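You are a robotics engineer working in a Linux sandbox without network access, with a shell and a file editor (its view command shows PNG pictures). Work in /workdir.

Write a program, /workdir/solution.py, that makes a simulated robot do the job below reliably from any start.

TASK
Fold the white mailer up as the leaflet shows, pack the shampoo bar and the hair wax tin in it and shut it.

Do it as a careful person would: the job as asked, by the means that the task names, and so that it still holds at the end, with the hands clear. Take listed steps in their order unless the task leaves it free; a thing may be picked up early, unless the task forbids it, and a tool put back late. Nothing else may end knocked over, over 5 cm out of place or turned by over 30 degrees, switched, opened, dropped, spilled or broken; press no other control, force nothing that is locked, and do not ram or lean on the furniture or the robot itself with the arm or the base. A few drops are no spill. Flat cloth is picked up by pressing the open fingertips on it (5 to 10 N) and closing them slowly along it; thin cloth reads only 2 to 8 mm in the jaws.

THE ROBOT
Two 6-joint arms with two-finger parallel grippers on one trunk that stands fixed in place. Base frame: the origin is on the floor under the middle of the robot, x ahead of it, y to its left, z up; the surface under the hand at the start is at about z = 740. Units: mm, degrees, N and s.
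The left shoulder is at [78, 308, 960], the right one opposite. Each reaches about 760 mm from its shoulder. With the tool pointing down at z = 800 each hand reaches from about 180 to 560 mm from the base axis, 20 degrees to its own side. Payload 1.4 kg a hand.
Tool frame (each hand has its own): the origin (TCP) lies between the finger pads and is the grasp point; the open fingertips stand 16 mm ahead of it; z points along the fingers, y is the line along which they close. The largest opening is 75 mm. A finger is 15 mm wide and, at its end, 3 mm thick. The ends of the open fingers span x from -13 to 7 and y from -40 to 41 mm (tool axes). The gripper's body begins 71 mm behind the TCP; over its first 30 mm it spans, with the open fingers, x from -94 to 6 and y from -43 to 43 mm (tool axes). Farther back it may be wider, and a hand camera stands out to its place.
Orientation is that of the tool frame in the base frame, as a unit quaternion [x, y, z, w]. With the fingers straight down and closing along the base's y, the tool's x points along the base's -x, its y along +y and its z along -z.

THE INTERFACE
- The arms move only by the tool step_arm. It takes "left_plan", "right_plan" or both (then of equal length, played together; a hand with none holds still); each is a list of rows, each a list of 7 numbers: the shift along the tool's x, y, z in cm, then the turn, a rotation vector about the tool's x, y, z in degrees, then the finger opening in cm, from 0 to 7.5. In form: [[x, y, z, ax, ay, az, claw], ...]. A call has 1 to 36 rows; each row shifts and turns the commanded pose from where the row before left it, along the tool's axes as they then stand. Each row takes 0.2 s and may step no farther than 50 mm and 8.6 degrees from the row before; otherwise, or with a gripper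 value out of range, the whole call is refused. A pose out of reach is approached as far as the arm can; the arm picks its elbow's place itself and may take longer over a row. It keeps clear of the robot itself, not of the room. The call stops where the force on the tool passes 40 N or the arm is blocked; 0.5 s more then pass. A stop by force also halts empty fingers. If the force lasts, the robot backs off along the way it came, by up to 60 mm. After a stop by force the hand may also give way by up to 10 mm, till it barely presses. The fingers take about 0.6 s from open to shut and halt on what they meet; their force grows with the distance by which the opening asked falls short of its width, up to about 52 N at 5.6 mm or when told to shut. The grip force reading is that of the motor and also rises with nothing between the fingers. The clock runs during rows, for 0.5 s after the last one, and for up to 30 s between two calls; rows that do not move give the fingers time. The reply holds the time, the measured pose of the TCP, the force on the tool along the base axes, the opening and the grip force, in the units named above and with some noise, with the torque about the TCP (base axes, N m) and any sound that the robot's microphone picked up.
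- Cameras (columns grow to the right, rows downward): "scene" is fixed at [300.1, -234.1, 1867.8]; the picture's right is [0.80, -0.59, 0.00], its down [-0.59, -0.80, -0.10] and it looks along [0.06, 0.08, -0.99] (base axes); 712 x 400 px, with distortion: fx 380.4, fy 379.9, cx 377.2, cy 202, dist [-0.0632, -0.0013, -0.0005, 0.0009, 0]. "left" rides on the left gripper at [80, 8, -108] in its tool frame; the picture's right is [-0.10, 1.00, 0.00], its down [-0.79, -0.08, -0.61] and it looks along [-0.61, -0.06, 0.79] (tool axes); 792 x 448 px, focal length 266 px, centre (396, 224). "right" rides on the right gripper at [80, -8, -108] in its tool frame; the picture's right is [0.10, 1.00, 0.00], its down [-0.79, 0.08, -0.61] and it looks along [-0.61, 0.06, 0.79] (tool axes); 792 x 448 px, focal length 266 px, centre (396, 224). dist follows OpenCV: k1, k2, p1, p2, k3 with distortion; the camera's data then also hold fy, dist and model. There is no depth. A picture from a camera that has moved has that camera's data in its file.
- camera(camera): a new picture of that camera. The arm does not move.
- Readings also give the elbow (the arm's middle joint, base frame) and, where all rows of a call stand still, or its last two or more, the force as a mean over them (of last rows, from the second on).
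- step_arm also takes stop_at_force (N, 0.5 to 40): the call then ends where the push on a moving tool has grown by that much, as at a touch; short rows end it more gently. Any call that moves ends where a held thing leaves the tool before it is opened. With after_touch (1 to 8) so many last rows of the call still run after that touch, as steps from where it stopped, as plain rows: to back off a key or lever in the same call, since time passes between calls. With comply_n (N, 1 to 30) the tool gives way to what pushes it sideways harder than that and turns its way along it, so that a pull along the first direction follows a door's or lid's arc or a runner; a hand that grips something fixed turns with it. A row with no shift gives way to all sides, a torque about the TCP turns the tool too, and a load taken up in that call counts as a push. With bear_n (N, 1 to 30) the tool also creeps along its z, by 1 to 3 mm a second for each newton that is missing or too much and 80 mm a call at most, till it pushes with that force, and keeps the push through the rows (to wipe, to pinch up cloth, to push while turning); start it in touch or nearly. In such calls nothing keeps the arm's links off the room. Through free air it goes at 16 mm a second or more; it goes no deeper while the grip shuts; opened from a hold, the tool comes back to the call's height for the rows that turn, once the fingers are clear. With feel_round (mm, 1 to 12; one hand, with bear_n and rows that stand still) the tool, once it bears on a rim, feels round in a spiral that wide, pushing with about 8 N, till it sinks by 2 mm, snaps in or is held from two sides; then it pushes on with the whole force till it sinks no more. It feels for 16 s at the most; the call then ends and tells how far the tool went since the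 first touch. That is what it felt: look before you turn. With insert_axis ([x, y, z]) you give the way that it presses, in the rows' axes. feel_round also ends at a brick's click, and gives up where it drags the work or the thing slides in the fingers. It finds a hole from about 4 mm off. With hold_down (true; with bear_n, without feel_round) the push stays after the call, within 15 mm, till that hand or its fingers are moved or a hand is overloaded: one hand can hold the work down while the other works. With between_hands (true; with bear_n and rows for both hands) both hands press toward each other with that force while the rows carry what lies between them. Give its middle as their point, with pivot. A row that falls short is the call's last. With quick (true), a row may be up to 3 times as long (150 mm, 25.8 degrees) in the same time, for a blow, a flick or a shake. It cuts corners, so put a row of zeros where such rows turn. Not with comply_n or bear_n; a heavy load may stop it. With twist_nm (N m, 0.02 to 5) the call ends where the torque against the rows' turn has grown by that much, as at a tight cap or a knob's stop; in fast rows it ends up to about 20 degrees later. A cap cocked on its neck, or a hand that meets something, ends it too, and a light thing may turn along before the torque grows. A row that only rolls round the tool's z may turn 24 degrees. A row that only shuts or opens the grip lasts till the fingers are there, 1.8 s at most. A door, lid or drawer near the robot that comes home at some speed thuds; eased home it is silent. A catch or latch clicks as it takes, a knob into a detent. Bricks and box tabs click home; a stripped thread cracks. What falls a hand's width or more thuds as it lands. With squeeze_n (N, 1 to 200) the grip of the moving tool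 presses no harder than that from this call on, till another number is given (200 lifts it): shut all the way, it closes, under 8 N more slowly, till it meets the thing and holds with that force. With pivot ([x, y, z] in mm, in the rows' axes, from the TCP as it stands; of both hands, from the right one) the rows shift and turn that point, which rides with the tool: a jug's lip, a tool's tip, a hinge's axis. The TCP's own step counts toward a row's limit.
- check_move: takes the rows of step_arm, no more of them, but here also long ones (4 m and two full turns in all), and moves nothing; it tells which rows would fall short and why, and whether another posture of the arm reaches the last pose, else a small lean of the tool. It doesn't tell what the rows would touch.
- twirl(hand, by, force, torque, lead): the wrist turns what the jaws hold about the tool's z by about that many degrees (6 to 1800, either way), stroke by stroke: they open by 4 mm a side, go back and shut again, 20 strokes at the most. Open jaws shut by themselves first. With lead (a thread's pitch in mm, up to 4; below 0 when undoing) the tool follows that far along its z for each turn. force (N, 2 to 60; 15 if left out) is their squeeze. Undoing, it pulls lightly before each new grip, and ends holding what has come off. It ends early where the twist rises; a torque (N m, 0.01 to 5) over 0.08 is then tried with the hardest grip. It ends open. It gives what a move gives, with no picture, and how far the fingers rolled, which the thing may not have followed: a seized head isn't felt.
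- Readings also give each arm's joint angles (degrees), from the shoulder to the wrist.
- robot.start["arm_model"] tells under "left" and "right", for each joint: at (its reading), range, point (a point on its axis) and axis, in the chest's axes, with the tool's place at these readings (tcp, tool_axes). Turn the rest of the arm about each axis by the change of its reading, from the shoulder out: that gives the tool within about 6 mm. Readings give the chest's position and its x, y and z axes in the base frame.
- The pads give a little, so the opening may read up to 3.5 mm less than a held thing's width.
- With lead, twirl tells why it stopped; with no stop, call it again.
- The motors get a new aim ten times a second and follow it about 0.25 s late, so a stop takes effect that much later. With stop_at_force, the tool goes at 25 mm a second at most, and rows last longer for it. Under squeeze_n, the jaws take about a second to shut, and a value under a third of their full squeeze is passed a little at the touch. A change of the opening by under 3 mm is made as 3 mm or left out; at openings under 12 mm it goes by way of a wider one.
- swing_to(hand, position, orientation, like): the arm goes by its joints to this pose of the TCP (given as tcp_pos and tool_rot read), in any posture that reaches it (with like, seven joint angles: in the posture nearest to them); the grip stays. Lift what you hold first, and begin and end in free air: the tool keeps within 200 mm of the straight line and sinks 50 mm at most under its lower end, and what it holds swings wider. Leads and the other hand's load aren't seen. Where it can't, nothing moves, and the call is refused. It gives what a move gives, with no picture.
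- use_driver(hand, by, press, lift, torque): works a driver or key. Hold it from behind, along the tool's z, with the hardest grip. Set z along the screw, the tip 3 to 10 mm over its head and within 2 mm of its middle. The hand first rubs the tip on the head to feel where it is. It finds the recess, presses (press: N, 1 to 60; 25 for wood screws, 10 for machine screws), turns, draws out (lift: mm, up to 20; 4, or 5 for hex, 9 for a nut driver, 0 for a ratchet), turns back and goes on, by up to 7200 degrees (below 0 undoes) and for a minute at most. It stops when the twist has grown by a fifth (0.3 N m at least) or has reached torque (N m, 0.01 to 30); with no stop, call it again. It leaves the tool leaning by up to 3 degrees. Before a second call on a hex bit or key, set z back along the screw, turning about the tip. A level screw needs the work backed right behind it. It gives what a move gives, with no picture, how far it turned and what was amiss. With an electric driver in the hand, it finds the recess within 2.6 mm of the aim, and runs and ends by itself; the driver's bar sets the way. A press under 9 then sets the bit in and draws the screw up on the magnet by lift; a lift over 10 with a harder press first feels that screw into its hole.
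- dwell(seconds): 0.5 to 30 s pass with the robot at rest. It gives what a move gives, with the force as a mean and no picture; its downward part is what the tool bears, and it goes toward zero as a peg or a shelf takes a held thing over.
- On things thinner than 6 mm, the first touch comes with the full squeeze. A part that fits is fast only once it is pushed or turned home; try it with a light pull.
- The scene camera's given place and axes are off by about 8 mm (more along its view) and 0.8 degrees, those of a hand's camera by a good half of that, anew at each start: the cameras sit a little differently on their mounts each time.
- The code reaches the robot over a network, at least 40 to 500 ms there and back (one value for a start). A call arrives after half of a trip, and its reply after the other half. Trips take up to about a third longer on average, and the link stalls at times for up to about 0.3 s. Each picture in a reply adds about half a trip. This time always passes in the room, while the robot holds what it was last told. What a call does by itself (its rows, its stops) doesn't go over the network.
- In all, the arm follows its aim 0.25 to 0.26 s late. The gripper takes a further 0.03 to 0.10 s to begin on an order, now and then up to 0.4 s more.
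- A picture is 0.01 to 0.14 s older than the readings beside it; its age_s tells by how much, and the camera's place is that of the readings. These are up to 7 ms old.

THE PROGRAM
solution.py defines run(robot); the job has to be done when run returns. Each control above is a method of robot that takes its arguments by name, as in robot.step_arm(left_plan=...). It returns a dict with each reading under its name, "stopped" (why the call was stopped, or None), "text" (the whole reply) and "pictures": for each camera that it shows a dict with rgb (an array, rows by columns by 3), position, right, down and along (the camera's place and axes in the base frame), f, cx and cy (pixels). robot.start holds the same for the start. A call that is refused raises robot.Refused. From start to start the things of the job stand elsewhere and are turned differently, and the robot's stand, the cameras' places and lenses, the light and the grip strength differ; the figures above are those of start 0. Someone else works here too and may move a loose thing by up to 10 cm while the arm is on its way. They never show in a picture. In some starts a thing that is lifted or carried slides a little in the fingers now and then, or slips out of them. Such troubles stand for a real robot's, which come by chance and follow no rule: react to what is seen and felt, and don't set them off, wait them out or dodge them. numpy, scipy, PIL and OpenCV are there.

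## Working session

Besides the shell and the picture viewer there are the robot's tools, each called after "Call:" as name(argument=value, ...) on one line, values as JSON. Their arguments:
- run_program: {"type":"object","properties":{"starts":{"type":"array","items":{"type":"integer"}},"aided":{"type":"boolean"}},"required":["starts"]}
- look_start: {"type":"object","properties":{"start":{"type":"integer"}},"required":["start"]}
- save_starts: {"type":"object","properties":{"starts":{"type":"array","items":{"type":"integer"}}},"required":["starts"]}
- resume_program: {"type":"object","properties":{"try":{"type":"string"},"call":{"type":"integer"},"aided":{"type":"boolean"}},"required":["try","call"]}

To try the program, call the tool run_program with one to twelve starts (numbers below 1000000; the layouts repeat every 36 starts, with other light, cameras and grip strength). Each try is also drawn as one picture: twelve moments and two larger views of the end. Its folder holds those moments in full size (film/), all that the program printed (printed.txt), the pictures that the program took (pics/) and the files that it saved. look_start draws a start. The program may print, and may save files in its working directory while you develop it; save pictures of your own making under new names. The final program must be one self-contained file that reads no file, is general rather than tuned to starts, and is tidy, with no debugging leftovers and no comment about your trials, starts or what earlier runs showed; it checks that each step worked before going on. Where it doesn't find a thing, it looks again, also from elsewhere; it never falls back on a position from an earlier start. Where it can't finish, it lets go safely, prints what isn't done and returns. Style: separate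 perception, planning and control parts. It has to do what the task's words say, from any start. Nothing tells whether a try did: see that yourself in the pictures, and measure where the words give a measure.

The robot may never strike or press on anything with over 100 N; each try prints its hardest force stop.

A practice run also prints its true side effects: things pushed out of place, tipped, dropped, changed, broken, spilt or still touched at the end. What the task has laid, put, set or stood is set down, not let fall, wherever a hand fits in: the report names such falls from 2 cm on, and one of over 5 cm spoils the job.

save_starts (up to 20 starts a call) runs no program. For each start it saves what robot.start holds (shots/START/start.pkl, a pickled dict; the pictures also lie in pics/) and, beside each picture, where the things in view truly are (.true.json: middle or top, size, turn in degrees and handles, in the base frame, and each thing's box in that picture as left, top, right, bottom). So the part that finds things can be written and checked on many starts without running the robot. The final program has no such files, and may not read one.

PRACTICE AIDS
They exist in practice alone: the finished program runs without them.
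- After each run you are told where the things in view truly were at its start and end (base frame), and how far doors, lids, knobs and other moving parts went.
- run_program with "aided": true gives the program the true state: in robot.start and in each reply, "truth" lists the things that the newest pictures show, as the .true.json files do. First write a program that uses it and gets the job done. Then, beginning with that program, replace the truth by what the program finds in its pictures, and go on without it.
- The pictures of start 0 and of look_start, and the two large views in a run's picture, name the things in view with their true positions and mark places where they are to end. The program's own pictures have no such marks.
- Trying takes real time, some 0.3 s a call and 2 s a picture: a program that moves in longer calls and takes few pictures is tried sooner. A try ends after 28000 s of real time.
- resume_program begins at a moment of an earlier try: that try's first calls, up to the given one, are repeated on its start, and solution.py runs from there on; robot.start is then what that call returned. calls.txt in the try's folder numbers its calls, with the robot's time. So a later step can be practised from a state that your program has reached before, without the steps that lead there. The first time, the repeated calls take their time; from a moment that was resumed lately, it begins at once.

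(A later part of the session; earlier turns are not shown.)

View /workdir/tmp/a.png

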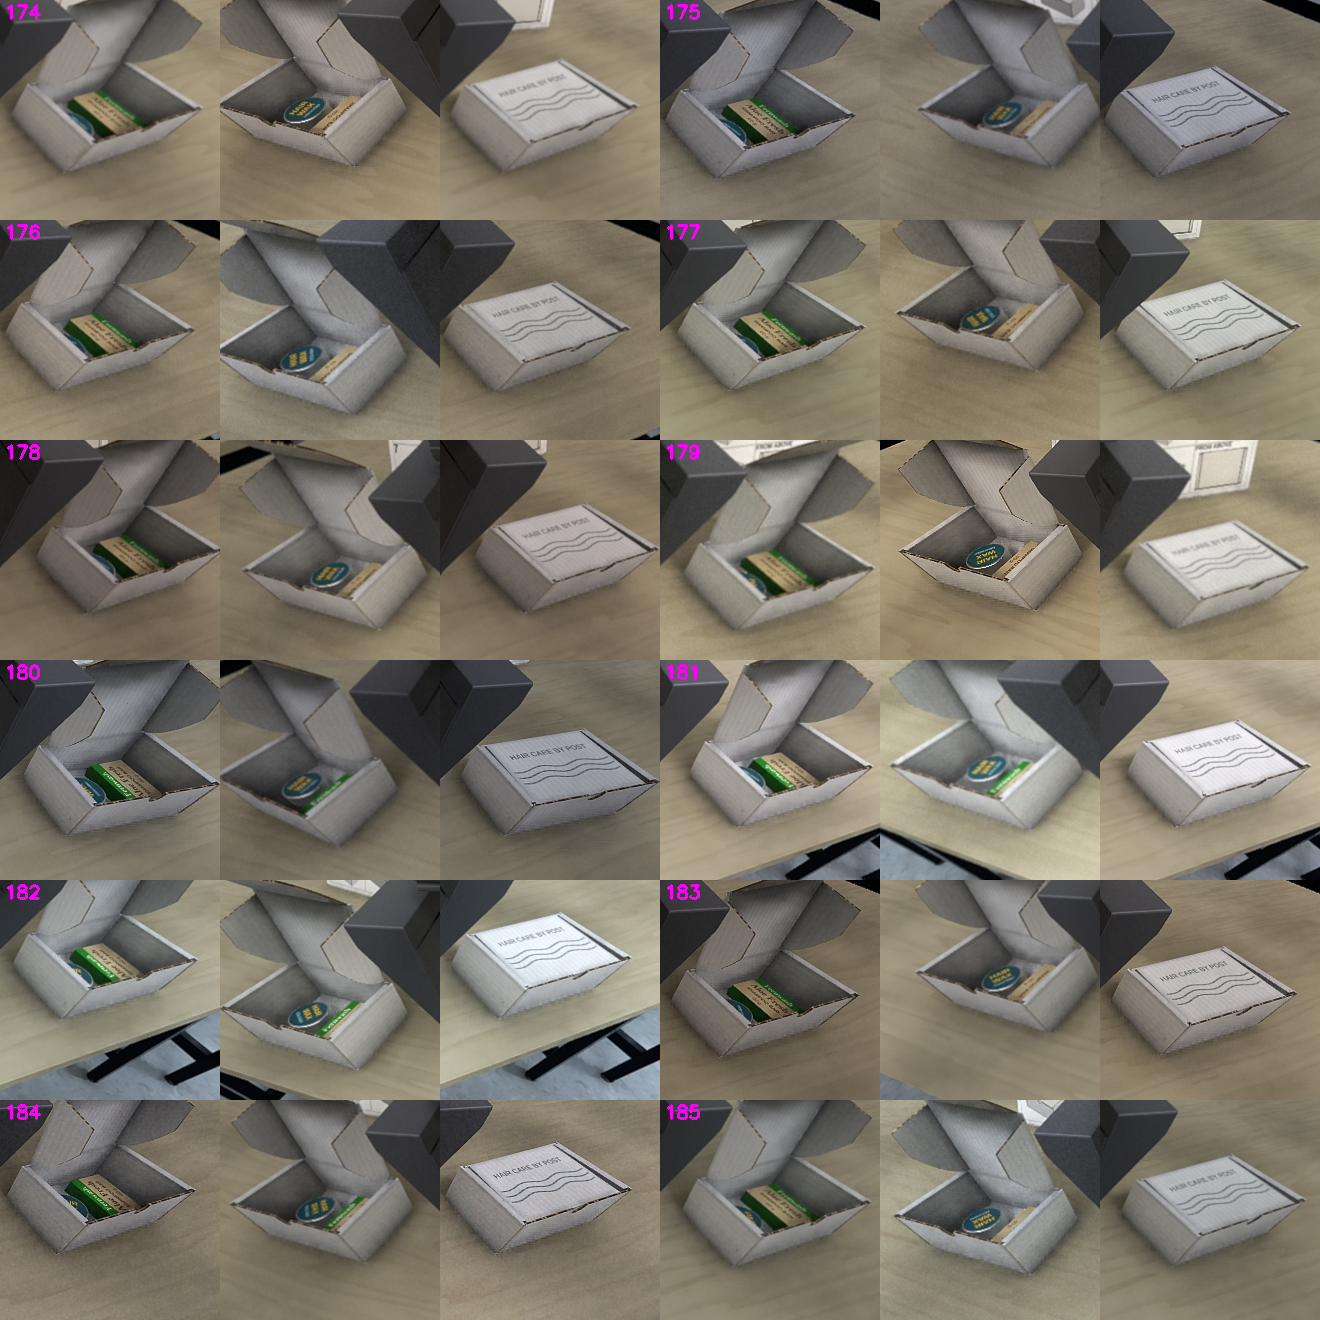

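Call:
run_program(starts=[186,187,188,189,190,191,192,193,194,195,196,197])

```text
start 186: the program ran to its end; ended at 1050 s after 563 calls; force stops 0; side effects: none; picture: runs/092_start186/film.png
truly, at the start (base frame, mm): white mailer middle [349.0, -161.0, 741.0], turned -122.0 degrees; shampoo bar middle [374.0, 177.0, 750.0], turned 83.0 degrees; white mailer inside top [352.0, -163.0, 743.0], turned -122.0 degrees; hair wax tin middle [523.0, -425.0, 749.0], turned 58.0 degrees; white mailer left front ear middle [336.0, -31.0, 741.0], turned to -0.0 degrees (shut 90.0, open 0.0); white mailer front wall middle [280.0, -117.0, 741.0], turned to 0.0 degrees (shut 90.0, open 0.0); white mailer left outer wall middle [410.0, -64.0, 741.0], turned to -0.0 degrees (shut 90.0, open 0.0); white mailer left wall top middle [428.0, -36.0, 741.0], turned to -0.0 degrees (shut 90.0, open 0.0); white mailer left inner wall middle [446.0, -8.0, 741.0], turned to -0.0 degrees (shut 90.0, open 0.0); white mailer right front ear middle [226.0, -204.0, 741.0], turned to -0.0 degrees (shut 90.0, open 0.0); white mailer left back ear middle [472.0, -117.0, 741.0], turned to 0.0 degrees (shut 90.0, open 0.0); white mailer back wall middle [418.0, -205.0, 741.0], turned to -0.0 degrees (shut 90.0, open 0.0); white mailer right outer wall middle [288.0, -257.0, 741.0], turned to -0.0 degrees (shut 90.0, open 0.0); white mailer right inner wall middle [252.0, -313.0, 741.0], turned to -0.0 degrees (shut 90.0, open 0.0); white mailer right wall top middle [269.0, -285.0, 741.0], turned to -0.0 degrees (shut 90.0, open 0.0); white mailer right back ear middle [362.0, -290.0, 741.0], turned to 0.0 degrees (shut 90.0, open 0.0)
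truly, at the end (base frame, mm): white mailer left wall top middle [410.0, 86.0, 802.0], turned to 93.9 degrees (shut 90.0, open 0.0); white mailer right wall top middle [416.0, -74.0, 802.0], turned to 94.0 degrees (shut 90.0, open 0.0); white mailer left outer wall middle [410.0, 90.0, 772.0], turned to 89.6 degrees (shut 90.0, open 0.0); white mailer right outer wall middle [416.0, -77.0, 772.0], turned to 89.6 degrees (shut 90.0, open 0.0); white mailer left inner wall middle [410.0, 83.0, 772.0], turned to 85.4 degrees (shut 90.0, open 0.0); white mailer left lid wing middle [412.0, 79.0, 778.0], turned to 89.0 degrees (shut 90.0, open 0.0); white mailer right inner wall middle [416.0, -70.0, 772.0], turned to 85.3 degrees (shut 90.0, open 0.0); white mailer right lid wing middle [417.0, -66.0, 778.0], turned to 89.0 degrees (shut 90.0, open 0.0); white mailer lid middle [414.0, 6.0, 800.0], turned to 91.5 degrees (shut 90.0, open 0.0); white mailer front wall middle [361.0, 4.0, 772.0], turned to 89.3 degrees (shut 90.0, open 0.0); white mailer back wall middle [464.0, 8.0, 772.0], turned to 91.1 degrees (shut 90.0, open 0.0)
truly, parts that move: white mailer left front ear turns from 90 (shut) to 0 (open) degrees: -0 at the start, -25.9 to 164.3 on the way, 89.4 at the end; white mailer front wall turns from 90 (shut) to 0 (open) degrees: 0 at the start, 0 to 145.7 on the way, 89.3 at the end; white mailer left outer wall turns from 90 (shut) to 0 (open) degrees: -0 at the start, -0 to 90.4 on the way, 89.6 at the end; white mailer left wall top turns from 90 (shut) to 0 (open) degrees: -0 at the start, -0 to 98 on the way, 93.9 at the end; white mailer left inner wall turns from 90 (shut) to 0 (open) degrees: -0 at the start, -0 to 108.3 on the way, 85.4 at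 the end; white mailer right front ear turns from 90 (shut) to 0 (open) degrees: -0 at the start, -25.9 to 165.2 on the way, 89.5 at the end; white mailer left back ear turns from 90 (shut) to 0 (open) degrees: 0 at the start, -22.2 to 159.3 on the way, 89.4 at the end; white mailer back wall turns from 90 (shut) to 0 (open) degrees: -0 at the start, -0 to 144.4 on the way, 91.1 at the end
The mailer is folded, packed and shut.

start 187: the program ran to its end; ended at 1058 s after 554 calls; force stops 0; side effects: none; picture: runs/092_start187/film.png
truly, at the start (base frame, mm): white mailer middle [458.0, -86.0, 741.0], turned -103.0 degrees; shampoo bar middle [485.0, 300.0, 750.0], turned -66.0 degrees; white mailer inside top [462.0, -87.0, 743.0], turned -103.0 degrees; hair wax tin middle [530.0, -364.0, 749.0], turned 44.0 degrees; white mailer left front ear middle [403.0, 32.0, 741.0], turned to -0.0 degrees (shut 90.0, open 0.0); white mailer front wall middle [378.0, -67.0, 741.0], turned to 0.0 degrees (shut 90.0, open 0.0); white mailer left wall top middle [492.0, 58.0, 741.0], turned to -0.0 degrees (shut 90.0, open 0.0); white mailer left outer wall middle [484.0, 25.0, 741.0], turned to -0.0 degrees (shut 90.0, open 0.0); white mailer left inner wall middle [499.0, 90.0, 741.0], turned to -0.0 degrees (shut 90.0, open 0.0); white mailer left back ear middle [560.0, -5.0, 741.0], turned to 0.0 degrees (shut 90.0, open 0.0); white mailer right front ear middle [356.0, -167.0, 741.0], turned to -0.0 degrees (shut 90.0, open 0.0); white mailer back wall middle [538.0, -105.0, 741.0], turned to -0.0 degrees (shut 90.0, open 0.0); white mailer right outer wall middle [431.0, -197.0, 741.0], turned to -0.0 degrees (shut 90.0, open 0.0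); white mailer right inner wall middle [416.0, -262.0, 741.0], turned to -0.0 degrees (shut 90.0, open 0.0); white mailer left lid wing middle [637.0, -32.0, 741.0], turned to 0.0 degrees (shut 90.0, open 0.0); white mailer right wall top middle [424.0, -230.0, 741.0], turned to -0.0 degrees (shut 90.0, open 0.0)
truly, at the end (base frame, mm): white mailer right wall top middle [421.0, -77.0, 802.0], turned to 94.7 degrees (shut 90.0, open 0.0); white mailer left wall top middle [421.0, 83.0, 802.0], turned to 93.8 degrees (shut 90.0, open 0.0); white mailer right outer wall middle [421.0, -81.0, 772.0], turned to 89.6 degrees (shut 90.0, open 0.0); white mailer left outer wall middle [421.0, 86.0, 772.0], turned to 89.6 degrees (shut 90.0, open 0.0); white mailer right inner wall middle [421.0, -74.0, 772.0], turned to 84.6 degrees (shut 90.0, open 0.0); white mailer right lid wing middle [423.0, -70.0, 778.0], turned to 89.0 degrees (shut 90.0, open 0.0); white mailer left inner wall middle [421.0, 79.0, 772.0], turned to 85.5 degrees (shut 90.0, open 0.0); white mailer left lid wing middle [422.0, 75.0, 778.0], turned to 89.0 degrees (shut 90.0, open 0.0); white mailer lid middle [422.0, 3.0, 800.0], turned to 91.5 degrees (shut 90.0, open 0.0); white mailer front wall middle [369.0, 3.0, 772.0], turned to 89.3 degrees (shut 90.0, open 0.0); white mailer tuck flap middle [372.0, 3.0, 771.0], turned to 88.1 degrees (shut 90.0, open 0.0); white mailer back wall middle [472.0, 3.0, 772.0], turned to 91.1 degrees (shut 90.0, open 0.0)
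truly, parts that move: white mailer left front ear turns from 90 (shut) to 0 (open) degrees: -0 at the start, -8.7 to 164.3 on the way, 89.4 at the end; white mailer front wall turns from 90 (shut) to 0 (open) degrees: 0 at the start, 0 to 139.1 on the way, 89.3 at the end; white mailer left wall top turns from 90 (shut) to 0 (open) degrees: -0 at the start, -0 to 96.7 on the way, 93.8 at the end; white mailer left outer wall turns from 90 (shut) to 0 (open) degrees: -0 at the start, -0 to 90.5 on the way, 89.6 at the end; white mailer left inner wall turns from 90 (shut) to 0 (open) degrees: -0 at the start, -0 to 113.2 on the way, 85.5 at the end; white mailer left back ear turns from 90 (shut) to 0 (open) degrees: 0 at the start, -20.2 to 164.7 on the way, 89.4 at the end; white mailer right front ear turns from 90 (shut) to 0 (open) degrees: -0 at the start, -8.7 to 165.7 on the way, 89.5 at the end; white mailer back wall turns from 90 (shut) to 0 (open) degrees: -0 at the start, -0 to 143.7 on the way, 91.1 at the end
The mailer is folded, packed and shut.

start 188: the program ran to its end; ended at 1026 s after 560 calls; force stops 0; side effects: none; picture: runs/092_start188/film.png
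truly, at the start (base frame, mm): white mailer middle [409.0, 152.0, 741.0], turned 38.0 degrees; shampoo bar middle [612.0, 349.0, 750.0], turned 52.0 degrees; white mailer inside top [407.0, 155.0, 743.0], turned 38.0 degrees; hair wax tin middle [521.0, -376.0, 749.0], turned -35.0 degrees; white mailer tuck flap middle [263.0, 341.0, 741.0], turned to -0.0 degrees (shut 90.0, open 0.0); white mailer right lid wing middle [384.0, 338.0, 741.0], turned to 0.0 degrees (shut 90.0, open 0.0); white mailer lid middle [310.0, 280.0, 741.0], turned to -0.0 degrees (shut 90.0, open 0.0); white mailer right back ear middle [441.0, 278.0, 741.0], turned to 0.0 degrees (shut 90.0, open 0.0); white mailer left lid wing middle [235.0, 222.0, 741.0], turned to 0.0 degrees (shut 90.0, open 0.0); white mailer back wall middle [359.0, 217.0, 741.0], turned to -0.0 degrees (shut 90.0, open 0.0)
truly, at the end (base frame, mm): white mailer right wall top middle [410.0, -86.0, 802.0], turned to 94.0 degrees (shut 90.0, open 0.0); white mailer right outer wall middle [410.0, -90.0, 772.0], turned to 89.6 degrees (shut 90.0, open 0.0); white mailer left wall top middle [409.0, 74.0, 802.0], turned to 93.9 degrees (shut 90.0, open 0.0); white mailer right inner wall middle [410.0, -83.0, 772.0], turned to 85.3 degrees (shut 90.0, open 0.0); white mailer right lid wing middle [411.0, -79.0, 778.0], turned to 89.0 degrees (shut 90.0, open 0.0); white mailer left outer wall middle [409.0, 77.0, 772.0], turned to 89.6 degrees (shut 90.0, open 0.0); white mailer left inner wall middle [409.0, 70.0, 772.0], turned to 85.4 degrees (shut 90.0, open 0.0); white mailer left lid wing middle [410.0, 66.0, 778.0], turned to 89.0 degrees (shut 90.0, open 0.0); white mailer lid middle [410.0, -6.0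, 800.0], turned to 91.5 degrees (shut 90.0, open 0.0); white mailer front wall middle [357.0, -7.0, 772.0], turned to 89.3 degrees (shut 90.0, open 0.0); white mailer back wall middle [460.0, -6.0, 772.0], turned to 91.1 degrees (shut 90.0, open 0.0)
truly, parts that move: white mailer tuck flap turns from 90 (shut) to 0 (open) degrees: -0 at the start, -1.3 to 111.6 on the way, 88.1 at the end; white mailer right lid wing turns from 90 (shut) to 0 (open) degrees: 0 at the start, -1.6 to 150.5 on the way, 89 at the end; white mailer lid turns from 90 (shut) to 0 (open) degrees: -0 at the start, -20.1 to 91.5 on the way, 91.5 at the end; white mailer right back ear turns from 90 (shut) to 0 (open) degrees: 0 at the start, -23.5 to 165.4 on the way, 89.5 at the end; white mailer left lid wing turns from 90 (shut) to 0 (open) degrees: 0 at the start, 0 to 146 on the way, 89 at the end; white mailer back wall turns from 90 (shut) to 0 (open) degrees: -0 at the start, -0 to 144.9 on the way, 91.1 at the end; white mailer left back ear turns from 90 (shut) to 0 (open) degrees: 0 at the start, -23.5 to 162.2 on the way, 89.4 at the end; white mailer right outer wall turns from 90 (shut) to 0 (open) degrees: -0 at the start, -0 to 90.5 on the way, 89.6 at the end
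The mailer is folded, packed and shut.

start 189: the program ran to its end; ended at 1167 s after 589 calls; force stops 0; side effects: none; picture: runs/092_start189/film.png
truly, at the start (base frame, mm): white mailer middle [368.0, 1.0, 741.0], turned 150.0 degrees; shampoo bar middle [430.0, 312.0, 750.0], turned 139.0 degrees; white mailer inside top [366.0, -2.0, 743.0], turned 150.0 degrees; hair wax tin middle [461.0, -280.0, 749.0], turned -127.0 degrees; white mailer right front ear middle [320.0, 122.0, 741.0], turned to -0.0 degrees (shut 90.0, open 0.0); white mailer lid middle [286.0, -139.0, 741.0], turned to -0.0 degrees (shut 90.0, open 0.0); white mailer back wall middle [326.0, -70.0, 741.0], turned to -0.0 degrees (shut 90.0, open 0.0); white mailer left lid wing middle [367.0, -187.0, 741.0], turned to 0.0 degrees (shut 90.0, open 0.0); white mailer right outer wall middle [269.0, 59.0, 741.0], turned to -0.0 degrees (shut 90.0, open 0.0); white mailer right wall top middle [240.0, 76.0, 741.0], turned to -0.0 degrees (shut 90.0, open 0.0); white mailer left back ear middle [416.0, -120.0, 741.0], turned to 0.0 degrees (shut 90.0, open 0.0); white mailer right inner wall middle [212.0, 92.0, 741.0], turned to -0.0 degrees (shut 90.0, open 0.0); white mailer right lid wing middle [204.0, -92.0, 741.0], turned to 0.0 degrees (shut 90.0, open 0.0); white mailer tuck flap middle [247.0, -205.0, 741.0], turned to -0.0 degrees (shut 90.0, open 0.0); white mailer right back ear middle [239.0, -17.0, 741.0], turned to 0.0 degrees (shut 90.0, open 0.0); white mailer front wall middle [409.0, 72.0, 741.0], turned to 0.0 degrees (shut 90.0, open 0.0)
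truly, at the end (base frame, mm): white mailer right wall top middle [420.0, -80.0, 802.0], turned to 94.1 degrees (shut 90.0, open 0.0); white mailer left wall top middle [419.0, 80.0, 802.0], turned to 93.9 degrees (shut 90.0, open 0.0); white mailer right outer wall middle [420.0, -83.0, 772.0], turned to 89.6 degrees (shut 90.0, open 0.0); white mailer left outer wall middle [419.0, 84.0, 772.0], turned to 89.6 degrees (shut 90.0, open 0.0); white mailer right inner wall middle [420.0, -76.0, 772.0], turned to 85.3 degrees (shut 90.0, open 0.0); white mailer right lid wing middle [422.0, -72.0, 778.0], turned to 89.0 degrees (shut 90.0, open 0.0); white mailer left inner wall middle [419.0, 77.0, 772.0], turned to 85.4 degrees (shut 90.0, open 0.0); white mailer left lid wing middle [421.0, 73.0, 778.0], turned to 89.0 degrees (shut 90.0, open 0.0); white mailer lid middle [420.0, 0.0, 800.0], turned to 91.5 degrees (shut 90.0, open 0.0); white mailer front wall middle [368.0, 0.0, 772.0], turned to 89.3 degrees (shut 90.0, open 0.0); white mailer back wall middle [471.0, 0.0, 772.0], turned to 91.1 degrees (shut 90.0, open 0.0)
truly, parts that move: white mailer right front ear turns from 90 (shut) to 0 (open) degrees: -0 at the start, -8.2 to 165.5 on the way, 89.6 at the end; white mailer lid turns from 90 (shut) to 0 (open) degrees: -0 at the start, -19.5 to 91.5 on the way, 91.5 at the end; white mailer back wall turns from 90 (shut) to 0 (open) degrees: -0 at the start, -0 to 143.2 on the way, 91.1 at the end; white mailer left lid wing turns from 90 (shut) to 0 (open) degrees: 0 at the start, -1 to 146.8 on the way, 89 at the end; white mailer right outer wall turns from 90 (shut) to 0 (open) degrees: -0 at the start, -0 to 90.5 on the way, 89.6 at the end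; white mailer right wall top turns from 90 (shut) to 0 (open) degrees: -0 at the start, -0 to 98.5 on the way, 94.1 at the end; white mailer left back ear turns from 90 (shut) to 0 (open) degrees: 0 at the start, -19 to 164.2 on the way, 89.4 at the end; white mailer right inner wall turns from 90 (shut) to 0 (open) degrees: -0 at the start, -0 to 111.5 on the way, 85.3 at the end
Trouble when trying to pack the thing on the right: stopped in row 10 (right hand): the held thing left the tool; the commanded pose is now the measured one.
The mailer is folded, packed and shut.

start 190: the program ran to its end; ended at 1149 s after 533 calls; force stops 0; side effects: none; picture: runs/092_start190/film.png
truly, at the start (base frame, mm): white mailer middle [439.0, -51.0, 741.0], turned 27.0 degrees; shampoo bar middle [548.0, 186.0, 750.0], turned -29.0 degrees; white mailer inside top [438.0, -48.0, 743.0], turned 27.0 degrees; hair wax tin middle [406.0, -292.0, 749.0], turned 165.0 degrees; white mailer left inner wall middle [279.0, -134.0, 741.0], turned to -0.0 degrees (shut 90.0, open 0.0); white mailer left wall top middle [308.0, -119.0, 741.0], turned to -0.0 degrees (shut 90.0, open 0.0); white mailer left outer wall middle [338.0, -103.0, 741.0], turned to -0.0 degrees (shut 90.0, open 0.0); white mailer left front ear middle [385.0, -170.0, 741.0], turned to -0.0 degrees (shut 90.0, open 0.0); white mailer left back ear middle [311.0, -27.0, 741.0], turned to 0.0 degrees (shut 90.0, open 0.0); white mailer front wall middle [477.0, -124.0, 741.0], turned to 0.0 degrees (shut 90.0, open 0.0); white mailer left lid wing middle [281.0, 50.0, 741.0], turned to 0.0 degrees (shut 90.0, open 0.0); white mailer tuck flap middle [330.0, 161.0, 741.0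], turned to -0.0 degrees (shut 90.0, open 0.0); white mailer back wall middle [402.0, 22.0, 741.0], turned to -0.0 degrees (shut 90.0, open 0.0); white mailer lid middle [365.0, 93.0, 741.0], turned to -0.0 degrees (shut 90.0, open 0.0); white mailer right front ear middle [567.0, -76.0, 741.0], turned to -0.0 degrees (shut 90.0, open 0.0); white mailer right lid wing middle [449.0, 136.0, 741.0], turned to 0.0 degrees (shut 90.0, open 0.0)
truly, at the end (base frame, mm): white mailer right wall top middle [405.0, -89.0, 802.0], turned to 94.0 degrees (shut 90.0, open 0.0); white mailer left wall top middle [403.0, 72.0, 802.0], turned to 93.9 degrees (shut 90.0, open 0.0); white mailer right outer wall middle [405.0, -92.0, 772.0], turned to 89.6 degrees (shut 90.0, open 0.0); white mailer right inner wall middle [405.0, -85.0, 772.0], turned to 85.4 degrees (shut 90.0, open 0.0); white mailer right lid wing middle [407.0, -81.0, 778.0], turned to 89.0 degrees (shut 90.0, open 0.0); white mailer left outer wall middle [403.0, 75.0, 772.0], turned to 89.6 degrees (shut 90.0, open 0.0); white mailer left inner wall middle [403.0, 68.0, 772.0], turned to 85.4 degrees (shut 90.0, open 0.0); white mailer left lid wing middle [405.0, 64.0, 778.0], turned to 89.0 degrees (shut 90.0, open 0.0); white mailer lid middle [405.0, -8.0, 800.0], turned to 91.5 degrees (shut 90.0, open 0.0); white mailer front wall middle [352.0, -9.0, 772.0], turned to 89.3 degrees (shut 90.0, open 0.0); white mailer tuck flap middle [355.0, -9.0, 771.0], turned to 88.1 degrees (shut 90.0, open 0.0); white mailer back wall middle [455.0, -8.0, 772.0], turned to 91.1 degrees (shut 90.0, open 0.0)
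truly, parts that move: white mailer left inner wall turns from 90 (shut) to 0 (open) degrees: -0 at the start, -0 to 114.4 on the way, 85.4 at the end; white mailer left wall top turns from 90 (shut) to 0 (open) degrees: -0 at the start, -0 to 98.6 on the way, 93.9 at the end; white mailer left outer wall turns from 90 (shut) to 0 (open) degrees: -0 at the start, -0 to 90.5 on the way, 89.6 at the end; white mailer left front ear turns from 90 (shut) to 0 (open) degrees: -0 at the start, -14.3 to 165.7 on the way, 89.6 at the end; white mailer left back ear turns from 90 (shut) to 0 (open) degrees: 0 at the start, -25.2 to 162.1 on the way, 89.4 at the end; white mailer front wall turns from 90 (shut) to 0 (open) degrees: 0 at the start, 0 to 141.8 on the way, 89.3 at the end; white mailer left lid wing turns from 90 (shut) to 0 (open) degrees: 0 at the start, 0 to 147.5 on the way, 89 at the end; white mailer tuck flap turns from 90 (shut) to 0 (open) degrees: -0 at the start, -2.4 to 104.5 on the way, 88.1 at the end
The mailer is folded, packed and shut.

start 191: the program ran to its end; ended at 1171 s after 561 calls; force stops 0; side effects: none; picture: runs/092_start191/film.png
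truly, at the start (base frame, mm): white mailer middle [541.0, 217.0, 741.0], turned 162.0 degrees; shampoo bar middle [499.0, 467.0, 750.0], turned -15.0 degrees; white mailer inside top [539.0, 213.0, 743.0], turned 162.0 degrees; hair wax tin middle [456.0, -199.0, 749.0], turned -65.0 degrees; white mailer right lid wing middle [401.0, 92.0, 741.0], turned to 0.0 degrees (shut 90.0, open 0.0); white mailer tuck flap middle [467.0, -10.0, 741.0], turned to -0.0 degrees (shut 90.0, open 0.0); white mailer lid middle [491.0, 63.0, 741.0], turned to -0.0 degrees (shut 90.0, open 0.0); white mailer right back ear middle [418.0, 172.0, 741.0], turned to 0.0 degrees (shut 90.0, open 0.0); white mailer back wall middle [515.0, 139.0, 741.0], turned to -0.0 degrees (shut 90.0, open 0.0); white mailer left lid wing middle [580.0, 34.0, 741.0], turned to 0.0 degrees (shut 90.0, open 0.0); white mailer right inner wall middle [369.0, 273.0, 741.0], turned to -0.0 degrees (shut 90.0, open 0.0); white mailer right wall top middle [400.0, 263.0, 741.0], turned to -0.0 degrees (shut 90.0, open 0.0); white mailer right outer wall middle [432.0, 252.0, 741.0], turned to -0.0 degrees (shut 90.0, open 0.0); white mailer right front ear middle [468.0, 325.0, 741.0], turned to -0.0 degrees (shut 90.0, open 0.0); white mailer left back ear middle [613.0, 109.0, 741.0], turned to 0.0 degrees (shut 90.0, open 0.0)
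truly, at the end (base frame, mm): white mailer left wall top middle [419.0, 77.0, 802.0], turned to 93.8 degrees (shut 90.0, open 0.0); white mailer right wall top middle [417.0, -83.0, 802.0], turned to 94.1 degrees (shut 90.0, open 0.0); white mailer left outer wall middle [419.0, 81.0, 772.0], turned to 89.6 degrees (shut 90.0, open 0.0); white mailer right outer wall middle [417.0, -87.0, 772.0], turned to 89.6 degrees (shut 90.0, open 0.0); white mailer left inner wall middle [419.0, 73.0, 772.0], turned to 85.5 degrees (shut 90.0, open 0.0); white mailer left lid wing middle [420.0, 69.0, 778.0], turned to 89.0 degrees (shut 90.0, open 0.0); white mailer right inner wall middle [417.0, -79.0, 772.0], turned to 85.2 degrees (shut 90.0, open 0.0); white mailer right lid wing middle [419.0, -75.0, 778.0], turned to 89.0 degrees (shut 90.0, open 0.0); white mailer lid middle [418.0, -3.0, 800.0], turned to 91.5 degrees (shut 90.0, open 0.0); white mailer front wall middle [366.0, -2.0, 772.0], turned to 89.3 degrees (shut 90.0, open 0.0); white mailer back wall middle [469.0, -4.0, 772.0], turned to 91.1 degrees (shut 90.0, open 0.0)
truly, parts that move: white mailer right lid wing turns from 90 (shut) to 0 (open) degrees: 0 at the start, 0 to 147.7 on the way, 89 at the end; white mailer tuck flap turns from 90 (shut) to 0 (open) degrees: -0 at the start, -1.3 to 110.7 on the way, 88.1 at the end; white mailer lid turns from 90 (shut) to 0 (open) degrees: -0 at the start, -24.4 to 91.5 on the way, 91.5 at the end; white mailer right back ear turns from 90 (shut) to 0 (open) degrees: 0 at the start, -17.2 to 172 on the way, 90.1 at the end; white mailer back wall turns from 90 (shut) to 0 (open) degrees: -0 at the start, -0 to 142.5 on the way, 91.1 at the end; white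 mailer left lid wing turns from 90 (shut) to 0 (open) degrees: 0 at the start, -2.1 to 146.4 on the way, 89 at the end; white mailer right inner wall turns from 90 (shut) to 0 (open) degrees: -0 at the start, -0 to 108.9 on the way, 85.2 at the end; white mailer right wall top turns from 90 (shut) to 0 (open) degrees: -0 at the start, -0 to 98.9 on the way, 94.1 at the end
The mailer is folded, packed and shut.

start 192: the program ran to its end; ended at 1212 s after 717 calls; force stops 0; side effects: none; picture: runs/092_start192/film.png
truly, at the start (base frame, mm): white mailer middle [477.0, -18.0, 741.0], turned -53.0 degrees; shampoo bar middle [516.0, 260.0, 750.0], turned 57.0 degrees; white mailer inside top [480.0, -16.0, 743.0], turned -53.0 degrees; hair wax tin middle [473.0, -325.0, 749.0], turned 128.0 degrees; white mailer left inner wall middle [368.0, 126.0, 741.0], turned to -0.0 degrees (shut 90.0, open 0.0); white mailer left wall top middle [388.0, 100.0, 741.0], turned to -0.0 degrees (shut 90.0, open 0.0); white mailer left outer wall middle [408.0, 73.0, 741.0], turned to -0.0 degrees (shut 90.0, open 0.0); white mailer left front ear middle [351.0, 15.0, 741.0], turned to -0.0 degrees (shut 90.0, open 0.0); white mailer front wall middle [412.0, -67.0, 741.0], turned to 0.0 degrees (shut 90.0, open 0.0); white mailer left back ear middle [479.0, 112.0, 741.0], turned to 0.0 degrees (shut 90.0, open 0.0); white mailer right front ear middle [474.0, -148.0, 741.0], turned to -0.0 degrees (shut 90.0, open 0.0); white mailer left lid wing middle [550.0, 155.0, 741.0], turned to 0.0 degrees (shut 90.0, open 0.0); white mailer back wall middle [542.0, 32.0, 741.0], turned to -0.0 degrees (shut 90.0, open 0.0); white mailer right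 outer wall middle [546.0, -109.0, 741.0], turned to -0.0 degrees (shut 90.0, open 0.0); white mailer right wall top middle [566.0, -136.0, 741.0], turned to -0.0 degrees (shut 90.0, open 0.0); white mailer lid middle [606.0, 80.0, 741.0], turned to -0.0 degrees (shut 90.0, open 0.0)
truly, at the end (base frame, mm): white mailer right wall top middle [427.0, -88.0, 802.0], turned to 94.0 degrees (shut 90.0, open 0.0); white mailer right outer wall middle [428.0, -91.0, 772.0], turned to 89.6 degrees (shut 90.0, open 0.0); white mailer right inner wall middle [427.0, -84.0, 772.0], turned to 85.3 degrees (shut 90.0, open 0.0); white mailer left wall top middle [426.0, 72.0, 802.0], turned to 93.5 degrees (shut 90.0, open 0.0); white mailer right lid wing middle [429.0, -80.0, 778.0], turned to 89.0 degrees (shut 90.0, open 0.0); white mailer left outer wall middle [426.0, 76.0, 772.0], turned to 89.6 degrees (shut 90.0, open 0.0); white mailer left inner wall middle [426.0, 69.0, 772.0], turned to 85.8 degrees (shut 90.0, open 0.0); white mailer left lid wing middle [427.0, 65.0, 778.0], turned to 89.0 degrees (shut 90.0, open 0.0); white mailer lid middle [427.0, -8.0, 800.0], turned to 91.5 degrees (shut 90.0, open 0.0); white mailer front wall middle [375.0, -8.0, 772.0], turned to 89.3 degrees (shut 90.0, open 0.0); white mailer back wall middle [478.0, -7.0, 772.0], turned to 91.1 degrees (shut 90.0, open 0.0)
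truly, parts that move: white mailer left inner wall turns from 90 (shut) to 0 (open) degrees: -0 at the start, -0 to 114.3 on the way, 85.8 at the end; white mailer left wall top turns from 90 (shut) to 0 (open) degrees: -0 at the start, -0 to 97.6 on the way, 93.5 at the end; white mailer left outer wall turns from 90 (shut) to 0 (open) degrees: -0 at the start, -0 to 90.5 on the way, 89.6 at the end; white mailer left front ear turns from 90 (shut) to 0 (open) degrees: -0 at the start, -12.8 to 165 on the way, 89.5 at the end; white mailer front wall turns from 90 (shut) to 0 (open) degrees: 0 at the start, 0 to 141 on the way, 89.3 at the end; white mailer left back ear turns from 90 (shut) to 0 (open) degrees: 0 at the start, -23.8 to 162.4 on the way, 89.5 at the end; white mailer right front ear turns from 90 (shut) to 0 (open) degrees: -0 at the start, -12.8 to 166.9 on the way, 89.8 at the end; white mailer left lid wing turns from 90 (shut) to 0 (open) degrees: 0 at the start, 0 to 145.4 on the way, 89 at the end
Trouble when trying to shut the lid: the lid is not shut.
Trouble when trying to shut the lid: the lid is not shut.
The mailer is folded, packed and shut.

start 193: the program ran to its end; ended at 1194 s after 608 calls; force stops 1, the hardest at 40 N; side effects: none; picture: runs/092_start193/film.png
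truly, at the start (base frame, mm): white mailer middle [433.0, -151.0, 741.0], turned 106.0 degrees; shampoo bar middle [445.0, 366.0, 750.0], turned -110.0 degrees; white mailer inside top [429.0, -152.0, 743.0], turned 106.0 degrees; hair wax tin middle [395.0, -441.0, 749.0], turned 124.0 degrees; white mailer left lid wing middle [304.0, -287.0, 741.0], turned to 0.0 degrees (shut 90.0, open 0.0); white mailer lid middle [277.0, -197.0, 741.0], turned to -0.0 degrees (shut 90.0, open 0.0); white mailer left back ear middle [385.0, -272.0, 741.0], turned to 0.0 degrees (shut 90.0, open 0.0); white mailer back wall middle [354.0, -174.0, 741.0], turned to -0.0 degrees (shut 90.0, open 0.0); white mailer tuck flap middle [204.0, -218.0, 741.0], turned to -0.0 degrees (shut 90.0, open 0.0); white mailer right lid wing middle [250.0, -106.0, 741.0], turned to 0.0 degrees (shut 90.0, open 0.0); white mailer left outer wall middle [465.0, -260.0, 741.0], turned to -0.0 degrees (shut 90.0, open 0.0); white mailer right back ear middle [327.0, -75.0, 741.0], turned to 0.0 degrees (shut 90.0, open 0.0); white mailer left wall top middle [475.0, -292.0, 741.0], turned to -0.0 degrees (shut 90.0, open 0.0); white mailer left inner wall middle [484.0, -324.0, 741.0], turned to -0.0 degrees (shut 90.0, open 0.0); white mailer right outer wall middle [401.0, -41.0, 741.0], turned to -0.0 degrees (shut 90.0, open 0.0); white mailer left front ear middle [539.0, -226.0, 741.0], turned to -0.0 degrees (shut 90.0, open 0.0)
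truly, at the end (base frame, mm): white mailer left wall top middle [421.0, 96.0, 802.0], turned to 93.8 degrees (shut 90.0, open 0.0); white mailer left outer wall middle [421.0, 99.0, 772.0], turned to 89.6 degrees (shut 90.0, open 0.0); white mailer right wall top middle [420.0, -65.0, 802.0], turned to 94.2 degrees (shut 90.0, open 0.0); white mailer left inner wall middle [421.0, 92.0, 772.0], turned to 85.5 degrees (shut 90.0, open 0.0); white mailer left lid wing middle [422.0, 88.0, 778.0], turned to 89.0 degrees (shut 90.0, open 0.0); white mailer right outer wall middle [420.0, -68.0, 772.0], turned to 89.6 degrees (shut 90.0, open 0.0); white mailer right inner wall middle [420.0, -61.0, 772.0], turned to 85.1 degrees (shut 90.0, open 0.0); white mailer right lid wing middle [422.0, -56.0, 778.0], turned to 92.0 degrees (shut 90.0, open 0.0); white mailer lid middle [421.0, 15.0, 800.0], turned to 91.5 degrees (shut 90.0, open 0.0); white mailer front wall middle [369.0, 15.0, 772.0], turned to 89.3 degrees (shut 90.0, open 0.0)
truly, parts that move: white mailer left lid wing turns from 90 (shut) to 0 (open) degrees: 0 at the start, -1.3 to 150.3 on the way, 89 at the end; white mailer lid turns from 90 (shut) to 0 (open) degrees: -0 at the start, -37.5 to 91.5 on the way, 91.5 at the end; white mailer left back ear turns from 90 (shut) to 0 (open) degrees: 0 at the start, -23.2 to 161.4 on the way, 89.4 at the end; white mailer back wall turns from 90 (shut) to 0 (open) degrees: -0 at the start, -0 to 144.8 on the way, 91.1 at the end; white mailer tuck flap turns from 90 (shut) to 0 (open) degrees: -0 at the start, -1.2 to 105.8 on the way, 88.1 at the end; white mailer right lid wing turns from 90 (shut) to 0 (open) degrees: 0 at the start, -0.3 to 155.6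 on the way, 92 at the end; white mailer left outer wall turns from 90 (shut) to 0 (open) degrees: -0 at the start, -0 to 90.5 on the way, 89.6 at the end; white mailer right back ear turns from 90 (shut) to 0 (open) degrees: 0 at the start, -23.2 to 172 on the way, 89.8 at the end
Trouble when trying to shut the lid: the lid is not shut.
The mailer is folded, packed and shut.

start 194: the program ran to its end; ended at 848 s after 470 calls; force stops 0; side effects: none; picture: runs/092_start194/film.png
truly, at the start (base frame, mm): white mailer middle [451.0, 14.0, 741.0], turned -135.0 degrees; shampoo bar middle [478.0, 245.0, 750.0], turned -77.0 degrees; white mailer inside top [453.0, 11.0, 743.0], turned -135.0 degrees; hair wax tin middle [357.0, -276.0, 749.0], turned 55.0 degrees; white mailer right inner wall middle [323.0, -114.0, 741.0], turned to -0.0 degrees (shut 90.0, open 0.0); white mailer right wall top middle [346.0, -90.0, 741.0], turned to -0.0 degrees (shut 90.0, open 0.0); white mailer right back ear middle [435.0, -115.0, 741.0], turned to 0.0 degrees (shut 90.0, open 0.0); white mailer right outer wall middle [370.0, -67.0, 741.0], turned to -0.0 degrees (shut 90.0, open 0.0); white mailer right lid wing middle [499.0, -168.0, 741.0], turned to 0.0 degrees (shut 90.0, open 0.0); white mailer right front ear middle [321.0, -1.0, 741.0], turned to -0.0 degrees (shut 90.0, open 0.0); white mailer back wall middle [509.0, -44.0, 741.0], turned to -0.0 degrees (shut 90.0, open 0.0); white mailer lid middle [565.0, -101.0, 741.0], turned to -0.0 degrees (shut 90.0, open 0.0); white mailer front wall middle [393.0, 72.0, 741.0], turned to 0.0 degrees (shut 90.0, open 0.0); white mailer tuck flap middle [619.0, -155.0, 741.0], turned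 to -0.0 degrees (shut 90.0, open 0.0); white mailer left back ear middle [580.0, 29.0, 741.0], turned to 0.0 degrees (shut 90.0, open 0.0); white mailer left lid wing middle [632.0, -34.0, 741.0], turned to 0.0 degrees (shut 90.0, open 0.0)
truly, at the end (base frame, mm): white mailer middle [408.0, 4.0, 741.0], turned -90.0 degrees; shampoo bar middle [498.0, 452.0, 750.0], turned 1.0 degrees; white mailer inside top [412.0, 4.0, 743.0], turned -90.0 degrees; hair wax tin middle [493.0, -459.0, 749.0], turned 55.0 degrees; white mailer left inner wall middle [408.0, 185.0, 742.0], turned to -0.0 degrees (shut 90.0, open 0.0); white mailer right inner wall middle [408.0, -177.0, 742.0], turned to -0.0 degrees (shut 90.0, open 0.0); white mailer left wall top middle [408.0, 152.0, 742.0], turned to -0.0 degrees (shut 90.0, open 0.0); white mailer right wall top middle [408.0, -144.0, 742.0], turned to -0.0 degrees (shut 90.0, open 0.0); white mailer left front ear middle [352.0, 106.0, 770.0], turned to -1.2 degrees (shut 90.0, open 0.0); white mailer right front ear middle [352.0, -99.0, 770.0], turned to -1.2 degrees (shut 90.0, open 0.0); white mailer left lid wing middle [483.0, 98.0, 850.0], turned to 0.0 degrees (shut 90.0, open 0.0); white mailer right lid wing middle [483.0, -91.0, 850.0], turned to -0.0 degrees (shut 90.0, open 0.0); white mailer left outer wall middle [408.0, 118.0, 742.0], turned to 0.3 degrees (shut 90.0, open 0.0); white mailer right outer wall middle [408.0, -110.0, 742.0], turned to 0.3 degrees (shut 90.0, open 0.0); white mailer right back ear middle [471.0, -99.0, 769.0], turned to -9.1 degrees (shut 90.0, open 0.0); white mailer left back ear middle [476.0, 104.0, 767.0], turned to -23.1 degrees (shut 90.0, open 0.0)
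truly, parts that move: white mailer right inner wall turns from 90 (shut) to 0 (open) degrees: -0 at the start, -0 to -0 on the way, -0 at the end; white mailer right wall top turns from 90 (shut) to 0 (open) degrees: -0 at the start, -0 to -0 on the way, -0 at the end; white mailer right back ear turns from 90 (shut) to 0 (open) degrees: 0 at the start, -21.8 to 0 on the way, -9.1 at the end; white mailer right outer wall turns from 90 (shut) to 0 (open) degrees: -0 at the start, -0 to 0.9 on the way, 0.3 at the end; white mailer right lid wing turns from 90 (shut) to 0 (open) degrees: 0 at the start, 0 to 0 on the way, -0 at the end; white mailer right front ear turns from 90 (shut) to 0 (open) degrees: -0 at the start, -2.3 to 0.2 on the way, -1.2 at the end; white mailer back wall turns from 90 (shut) to 0 (open) degrees: -0 at the start, -0 to 144.3 on the way, 74.8 at the end; white mailer lid turns from 90 (shut) to 0 (open) degrees: -0 at the start, -2 to 30.6 on the way, 7 at the end
Trouble when trying to fold the left wall: an ear is not folded in.
Trouble when trying to fold the left wall: an ear is not folded in.
Trouble when trying to fold the left wall: an ear is not folded in.
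Trouble when trying to fold the left wall: an ear is not folded in.
Trouble when trying to fold the left wall: an ear is not folded in.
Not done: fold the left wall; lean the lid back; fold the right wall; pack the thing on the left; pack the thing on the right; fold the tuck and the right wing; fold the left wing; shut the lid.

start 195: the program ran to its end; ended at 1336 s after 656 calls; force stops 1, the hardest at 40 N; side effects: none; picture: runs/092_start195/film.png
truly, at the start (base frame, mm): white mailer middle [325.0, -92.0, 741.0], turned -145.0 degrees; shampoo bar middle [371.0, 112.0, 750.0], turned 48.0 degrees; white mailer inside top [328.0, -96.0, 743.0], turned -145.0 degrees; hair wax tin middle [407.0, -410.0, 749.0], turned -80.0 degrees; white mailer front wall middle [279.0, -25.0, 741.0], turned to 0.0 degrees (shut 90.0, open 0.0); white mailer left front ear middle [364.0, 32.0, 741.0], turned to -0.0 degrees (shut 90.0, open 0.0); white mailer right front ear middle [195.0, -84.0, 741.0], turned to -0.0 degrees (shut 90.0, open 0.0); white mailer left outer wall middle [419.0, -28.0, 741.0], turned to -0.0 degrees (shut 90.0, open 0.0); white mailer left wall top middle [447.0, -9.0, 741.0], turned to -0.0 degrees (shut 90.0, open 0.0); white mailer right outer wall middle [231.0, -157.0, 741.0], turned to -0.0 degrees (shut 90.0, open 0.0); white mailer left inner wall middle [474.0, 10.0, 741.0], turned to -0.0 degrees (shut 90.0, open 0.0); white mailer right lid wing middle [340.0, -280.0, 741.0], turned to 0.0 degrees (shut 90.0, open 0.0); white mailer back wall middle [372.0, -160.0, 741.0], turned to -0.0 degrees (shut 90.0, open 0.0); white mailer right back ear middle [287.0, -217.0, 741.0], turned to 0.0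 degrees (shut 90.0, open 0.0); white mailer right wall top middle [204.0, -176.0, 741.0], turned to -0.0 degrees (shut 90.0, open 0.0); white mailer left back ear middle [455.0, -101.0, 741.0], turned to 0.0 degrees (shut 90.0, open 0.0)
truly, at the end (base frame, mm): white mailer left wall top middle [426.0, 88.0, 802.0], turned to 92.5 degrees (shut 90.0, open 0.0); white mailer right wall top middle [421.0, -72.0, 802.0], turned to 94.5 degrees (shut 90.0, open 0.0); white mailer left outer wall middle [426.0, 92.0, 772.0], turned to 89.6 degrees (shut 90.0, open 0.0); white mailer left inner wall middle [426.0, 85.0, 773.0], turned to 86.8 degrees (shut 90.0, open 0.0); white mailer left lid wing middle [427.0, 81.0, 778.0], turned to 89.0 degrees (shut 90.0, open 0.0); white mailer right outer wall middle [421.0, -75.0, 772.0], turned to 89.6 degrees (shut 90.0, open 0.0); white mailer right inner wall middle [421.0, -68.0, 772.0], turned to 84.8 degrees (shut 90.0, open 0.0); white mailer right lid wing middle [423.0, -62.0, 778.0], turned to 95.0 degrees (shut 90.0, open 0.0); white mailer lid middle [424.0, 8.0, 800.0], turned to 91.5 degrees (shut 90.0, open 0.0); white mailer front wall middle [372.0, 10.0, 772.0], turned to 89.3 degrees (shut 90.0, open 0.0); white mailer tuck flap middle [375.0, 10.0, 771.0], turned to 88.1 degrees (shut 90.0, open 0.0); white mailer back wall middle [475.0, 7.0, 772.0], turned to 91.0 degrees (shut 90.0, open 0.0)
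truly, parts that move: white mailer front wall turns from 90 (shut) to 0 (open) degrees: 0 at the start, -0.1 to 138.6 on the way, 89.3 at the end; white mailer left front ear turns from 90 (shut) to 0 (open) degrees: -0 at the start, -7.7 to 159.7 on the way, 89.4 at the end; white mailer right front ear turns from 90 (shut) to 0 (open) degrees: -0 at the start, -7.7 to 164.7 on the way, 89.6 at the end; white mailer left outer wall turns from 90 (shut) to 0 (open) degrees: -0 at the start, -0.3 to 90.4 on the way, 89.6 at the end; white mailer left wall top turns from 90 (shut) to 0 (open) degrees: -0 at the start, -0.1 to 95.4 on the way, 92.5 at the end; white mailer right outer wall turns from 90 (shut) to 0 (open) degrees: -0 at the start, -0 to 90.5 on the way, 89.6 at the end; white mailer left inner wall turns from 90 (shut) to 0 (open) degrees: -0 at the start, -0 to 116.4 on the way, 86.8 at the end; white mailer right lid wing turns from 90 (shut) to 0 (open) degrees: 0 at the start, -0.6 to 160.2 on the way, 95 at the end
Trouble when trying to raise the front wall: the front wall does not stand.
Trouble when trying to shut the lid: the lid is not shut.
The mailer is folded, packed and shut.

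start 196: the program ran to its end; ended at 936 s after 537 calls; force stops 0; side effects: none; picture: runs/092_start196/film.png
truly, at the start (base frame, mm): white mailer middle [445.0, 158.0, 741.0], turned 68.0 degrees; shampoo bar middle [398.0, 476.0, 750.0], turned -118.0 degrees; white mailer inside top [442.0, 160.0, 743.0], turned 68.0 degrees; hair wax tin middle [503.0, -181.0, 749.0], turned 30.0 degrees; white mailer right lid wing middle [330.0, 306.0, 741.0], turned to 0.0 degrees (shut 90.0, open 0.0); white mailer tuck flap middle [224.0, 247.0, 741.0], turned to -0.0 degrees (shut 90.0, open 0.0); white mailer right back ear middle [409.0, 283.0, 741.0], turned to 0.0 degrees (shut 90.0, open 0.0); white mailer lid middle [295.0, 219.0, 741.0], turned to -0.0 degrees (shut 90.0, open 0.0); white mailer right inner wall middle [513.0, 326.0, 741.0], turned to -0.0 degrees (shut 90.0, open 0.0); white mailer left inner wall middle [378.0, -10.0, 741.0], turned to -0.0 degrees (shut 90.0, open 0.0)
truly, at the end (base frame, mm): white mailer right wall top middle [409.0, -90.0, 802.0], turned to 94.0 degrees (shut 90.0, open 0.0); white mailer right outer wall middle [409.0, -93.0, 772.0], turned to 89.6 degrees (shut 90.0, open 0.0); white mailer right inner wall middle [409.0, -86.0, 772.0], turned to 85.3 degrees (shut 90.0, open 0.0); white mailer left wall top middle [410.0, 71.0, 802.0], turned to 94.2 degrees (shut 90.0, open 0.0); white mailer right lid wing middle [411.0, -80.0, 778.0], turned to 94.1 degrees (shut 90.0, open 0.0); white mailer left outer wall middle [410.0, 74.0, 772.0], turned to 89.6 degrees (shut 90.0, open 0.0); white mailer left inner wall middle [410.0, 67.0, 772.0], turned to 85.2 degrees (shut 90.0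, open 0.0); white mailer left lid wing middle [412.0, 63.0, 778.0], turned to 89.0 degrees (shut 90.0, open 0.0); white mailer lid middle [410.0, -9.0, 800.0], turned to 91.5 degrees (shut 90.0, open 0.0); white mailer front wall middle [358.0, -9.0, 772.0], turned to 89.3 degrees (shut 90.0, open 0.0); white mailer back wall middle [461.0, -10.0, 772.0], turned to 91.1 degrees (shut 90.0, open 0.0)
truly, parts that move: white mailer right lid wing turns from 90 (shut) to 0 (open) degrees: 0 at the start, 0 to 158.9 on the way, 94.1 at the end; white mailer tuck flap turns from 90 (shut) to 0 (open) degrees: -0 at the start, -1.7 to 111.5 on the way, 88.1 at the end; white mailer right back ear turns from 90 (shut) to 0 (open) degrees: 0 at the start, -24.7 to 169.3 on the way, 90.5 at the end; white mailer lid turns from 90 (shut) to 0 (open) degrees: -0 at the start, -23.1 to 91.5 on the way, 91.5 at the end; white mailer right inner wall turns from 90 (shut) to 0 (open) degrees: -0 at the start, -0 to 108.7 on the way, 85.3 at the end; white mailer left inner wall turns from 90 (shut) to 0 (open) degrees: -0 at the start, -0 to 112.2 on the way, 85.2 at the end; white mailer back wall turns from 90 (shut) to 0 (open) degrees: -0 at the start, -0 to 145.3 on the way, 91.1 at the end; white mailer right outer wall turns from 90 (shut) to 0 (open) degrees: -0 at the start, -0 to 90.4 on the way, 89.6 at the end
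The mailer is folded, packed and shut.

start 197: the program ran to its end; ended at 995 s after 572 calls; force stops 0; side effects: none; picture: runs/092_start197/film.png
truly, at the start (base frame, mm): white mailer middle [395.0, 86.0, 741.0], turned -64.0 degrees; shampoo bar middle [445.0, 332.0, 750.0], turned 31.0 degrees; white mailer inside top [399.0, 88.0, 743.0], turned -64.0 degrees; hair wax tin middle [354.0, -328.0, 749.0], turned -134.0 degrees; white mailer left inner wall middle [317.0, 249.0, 741.0], turned to -0.0 degrees (shut 90.0, open 0.0); white mailer left back ear middle [423.0, 213.0, 741.0], turned to 0.0 degrees (shut 90.0, open 0.0); white mailer left wall top middle [331.0, 219.0, 741.0], turned to -0.0 degrees (shut 90.0, open 0.0); white mailer left outer wall middle [346.0, 189.0, 741.0], turned to -0.0 degrees (shut 90.0, open 0.0); white mailer left lid wing middle [501.0, 241.0, 741.0], turned to 0.0 degrees (shut 90.0, open 0.0); white mailer left front ear middle [278.0, 143.0, 741.0], turned to -0.0 degrees (shut 90.0, open 0.0); white mailer back wall middle [469.0, 121.0, 741.0], turned to -0.0 degrees (shut 90.0, open 0.0); white mailer lid middle [542.0, 156.0, 741.0], turned to -0.0 degrees (shut 90.0, open 0.0); white mailer right front ear middle [367.0, -41.0, 741.0], turned to -0.0 degrees (shut 90.0, open 0.0); white mailer front wall middle [322.0, 50.0, 741.0], turned to 0.0 degrees (shut 90.0, open 0.0); white mailer tuck flap middle [611.0, 189.0, 741.0], turned to -0.0 degrees (shut 90.0, open 0.0); white mailer right outer wall middle [444.0, -17.0, 741.0], turned to -0.0 degrees (shut 90.0, open 0.0)
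truly, at the end (base frame, mm): white mailer middle [415.0, 1.0, 741.0], turned -90.0 degrees; white mailer left wall top middle [415.0, 81.0, 802.0], turned to 94.0 degrees (shut 90.0, open 0.0); white mailer right wall top middle [415.0, -80.0, 802.0], turned to 94.1 degrees (shut 90.0, open 0.0); white mailer left outer wall middle [415.0, 84.0, 772.0], turned to 89.6 degrees (shut 90.0, open 0.0); white mailer right outer wall middle [415.0, -83.0, 772.0], turned to 89.6 degrees (shut 90.0, open 0.0); white mailer left inner wall middle [415.0, 77.0, 772.0], turned to 85.3 degrees (shut 90.0, open 0.0); white mailer left lid wing middle [417.0, 73.0, 778.0], turned to 89.0 degrees (shut 90.0, open 0.0); white mailer right inner wall middle [415.0, -76.0, 772.0], turned to 85.2 degrees (shut 90.0, open 0.0); white mailer right lid wing middle [417.0, -71.0, 778.0], turned to 90.2 degrees (shut 90.0, open 0.0); white mailer lid middle [416.0, 1.0, 800.0], turned to 91.5 degrees (shut 90.0, open 0.0); white mailer front wall middle [363.0, 0.0, 772.0], turned to 89.3 degrees (shut 90.0, open 0.0); white mailer back wall middle [466.0, 1.0, 772.0], turned to 91.1 degrees (shut 90.0, open 0.0)
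truly, parts that move: white mailer left inner wall turns from 90 (shut) to 0 (open) degrees: -0 at the start, -0 to 110.3 on the way, 85.3 at the end; white mailer left back ear turns from 90 (shut) to 0 (open) degrees: 0 at the start, -20.9 to 164.9 on the way, 89.4 at the end; white mailer left wall top turns from 90 (shut) to 0 (open) degrees: -0 at the start, -0 to 97.5 on the way, 94 at the end; white mailer left outer wall turns from 90 (shut) to 0 (open) degrees: -0 at the start, -0 to 90.5 on the way, 89.6 at the end; white mailer left lid wing turns from 90 (shut) to 0 (open) degrees: 0 at the start, 0 to 143.3 on the way, 89 at the end; white mailer left front ear turns from 90 (shut) to 0 (open) degrees: -0 at the start, -14.8 to 164.1 on the way, 89.4 at the end; white mailer back wall turns from 90 (shut) to 0 (open) degrees: -0 at the start, -0 to 143.9 on the way, 91.1 at the end; white mailer lid turns from 90 (shut) to 0 (open) degrees: -0 at the start, -21.3 to 91.5 on the way, 91.5 at the end
The mailer is folded, packed and shut.
```

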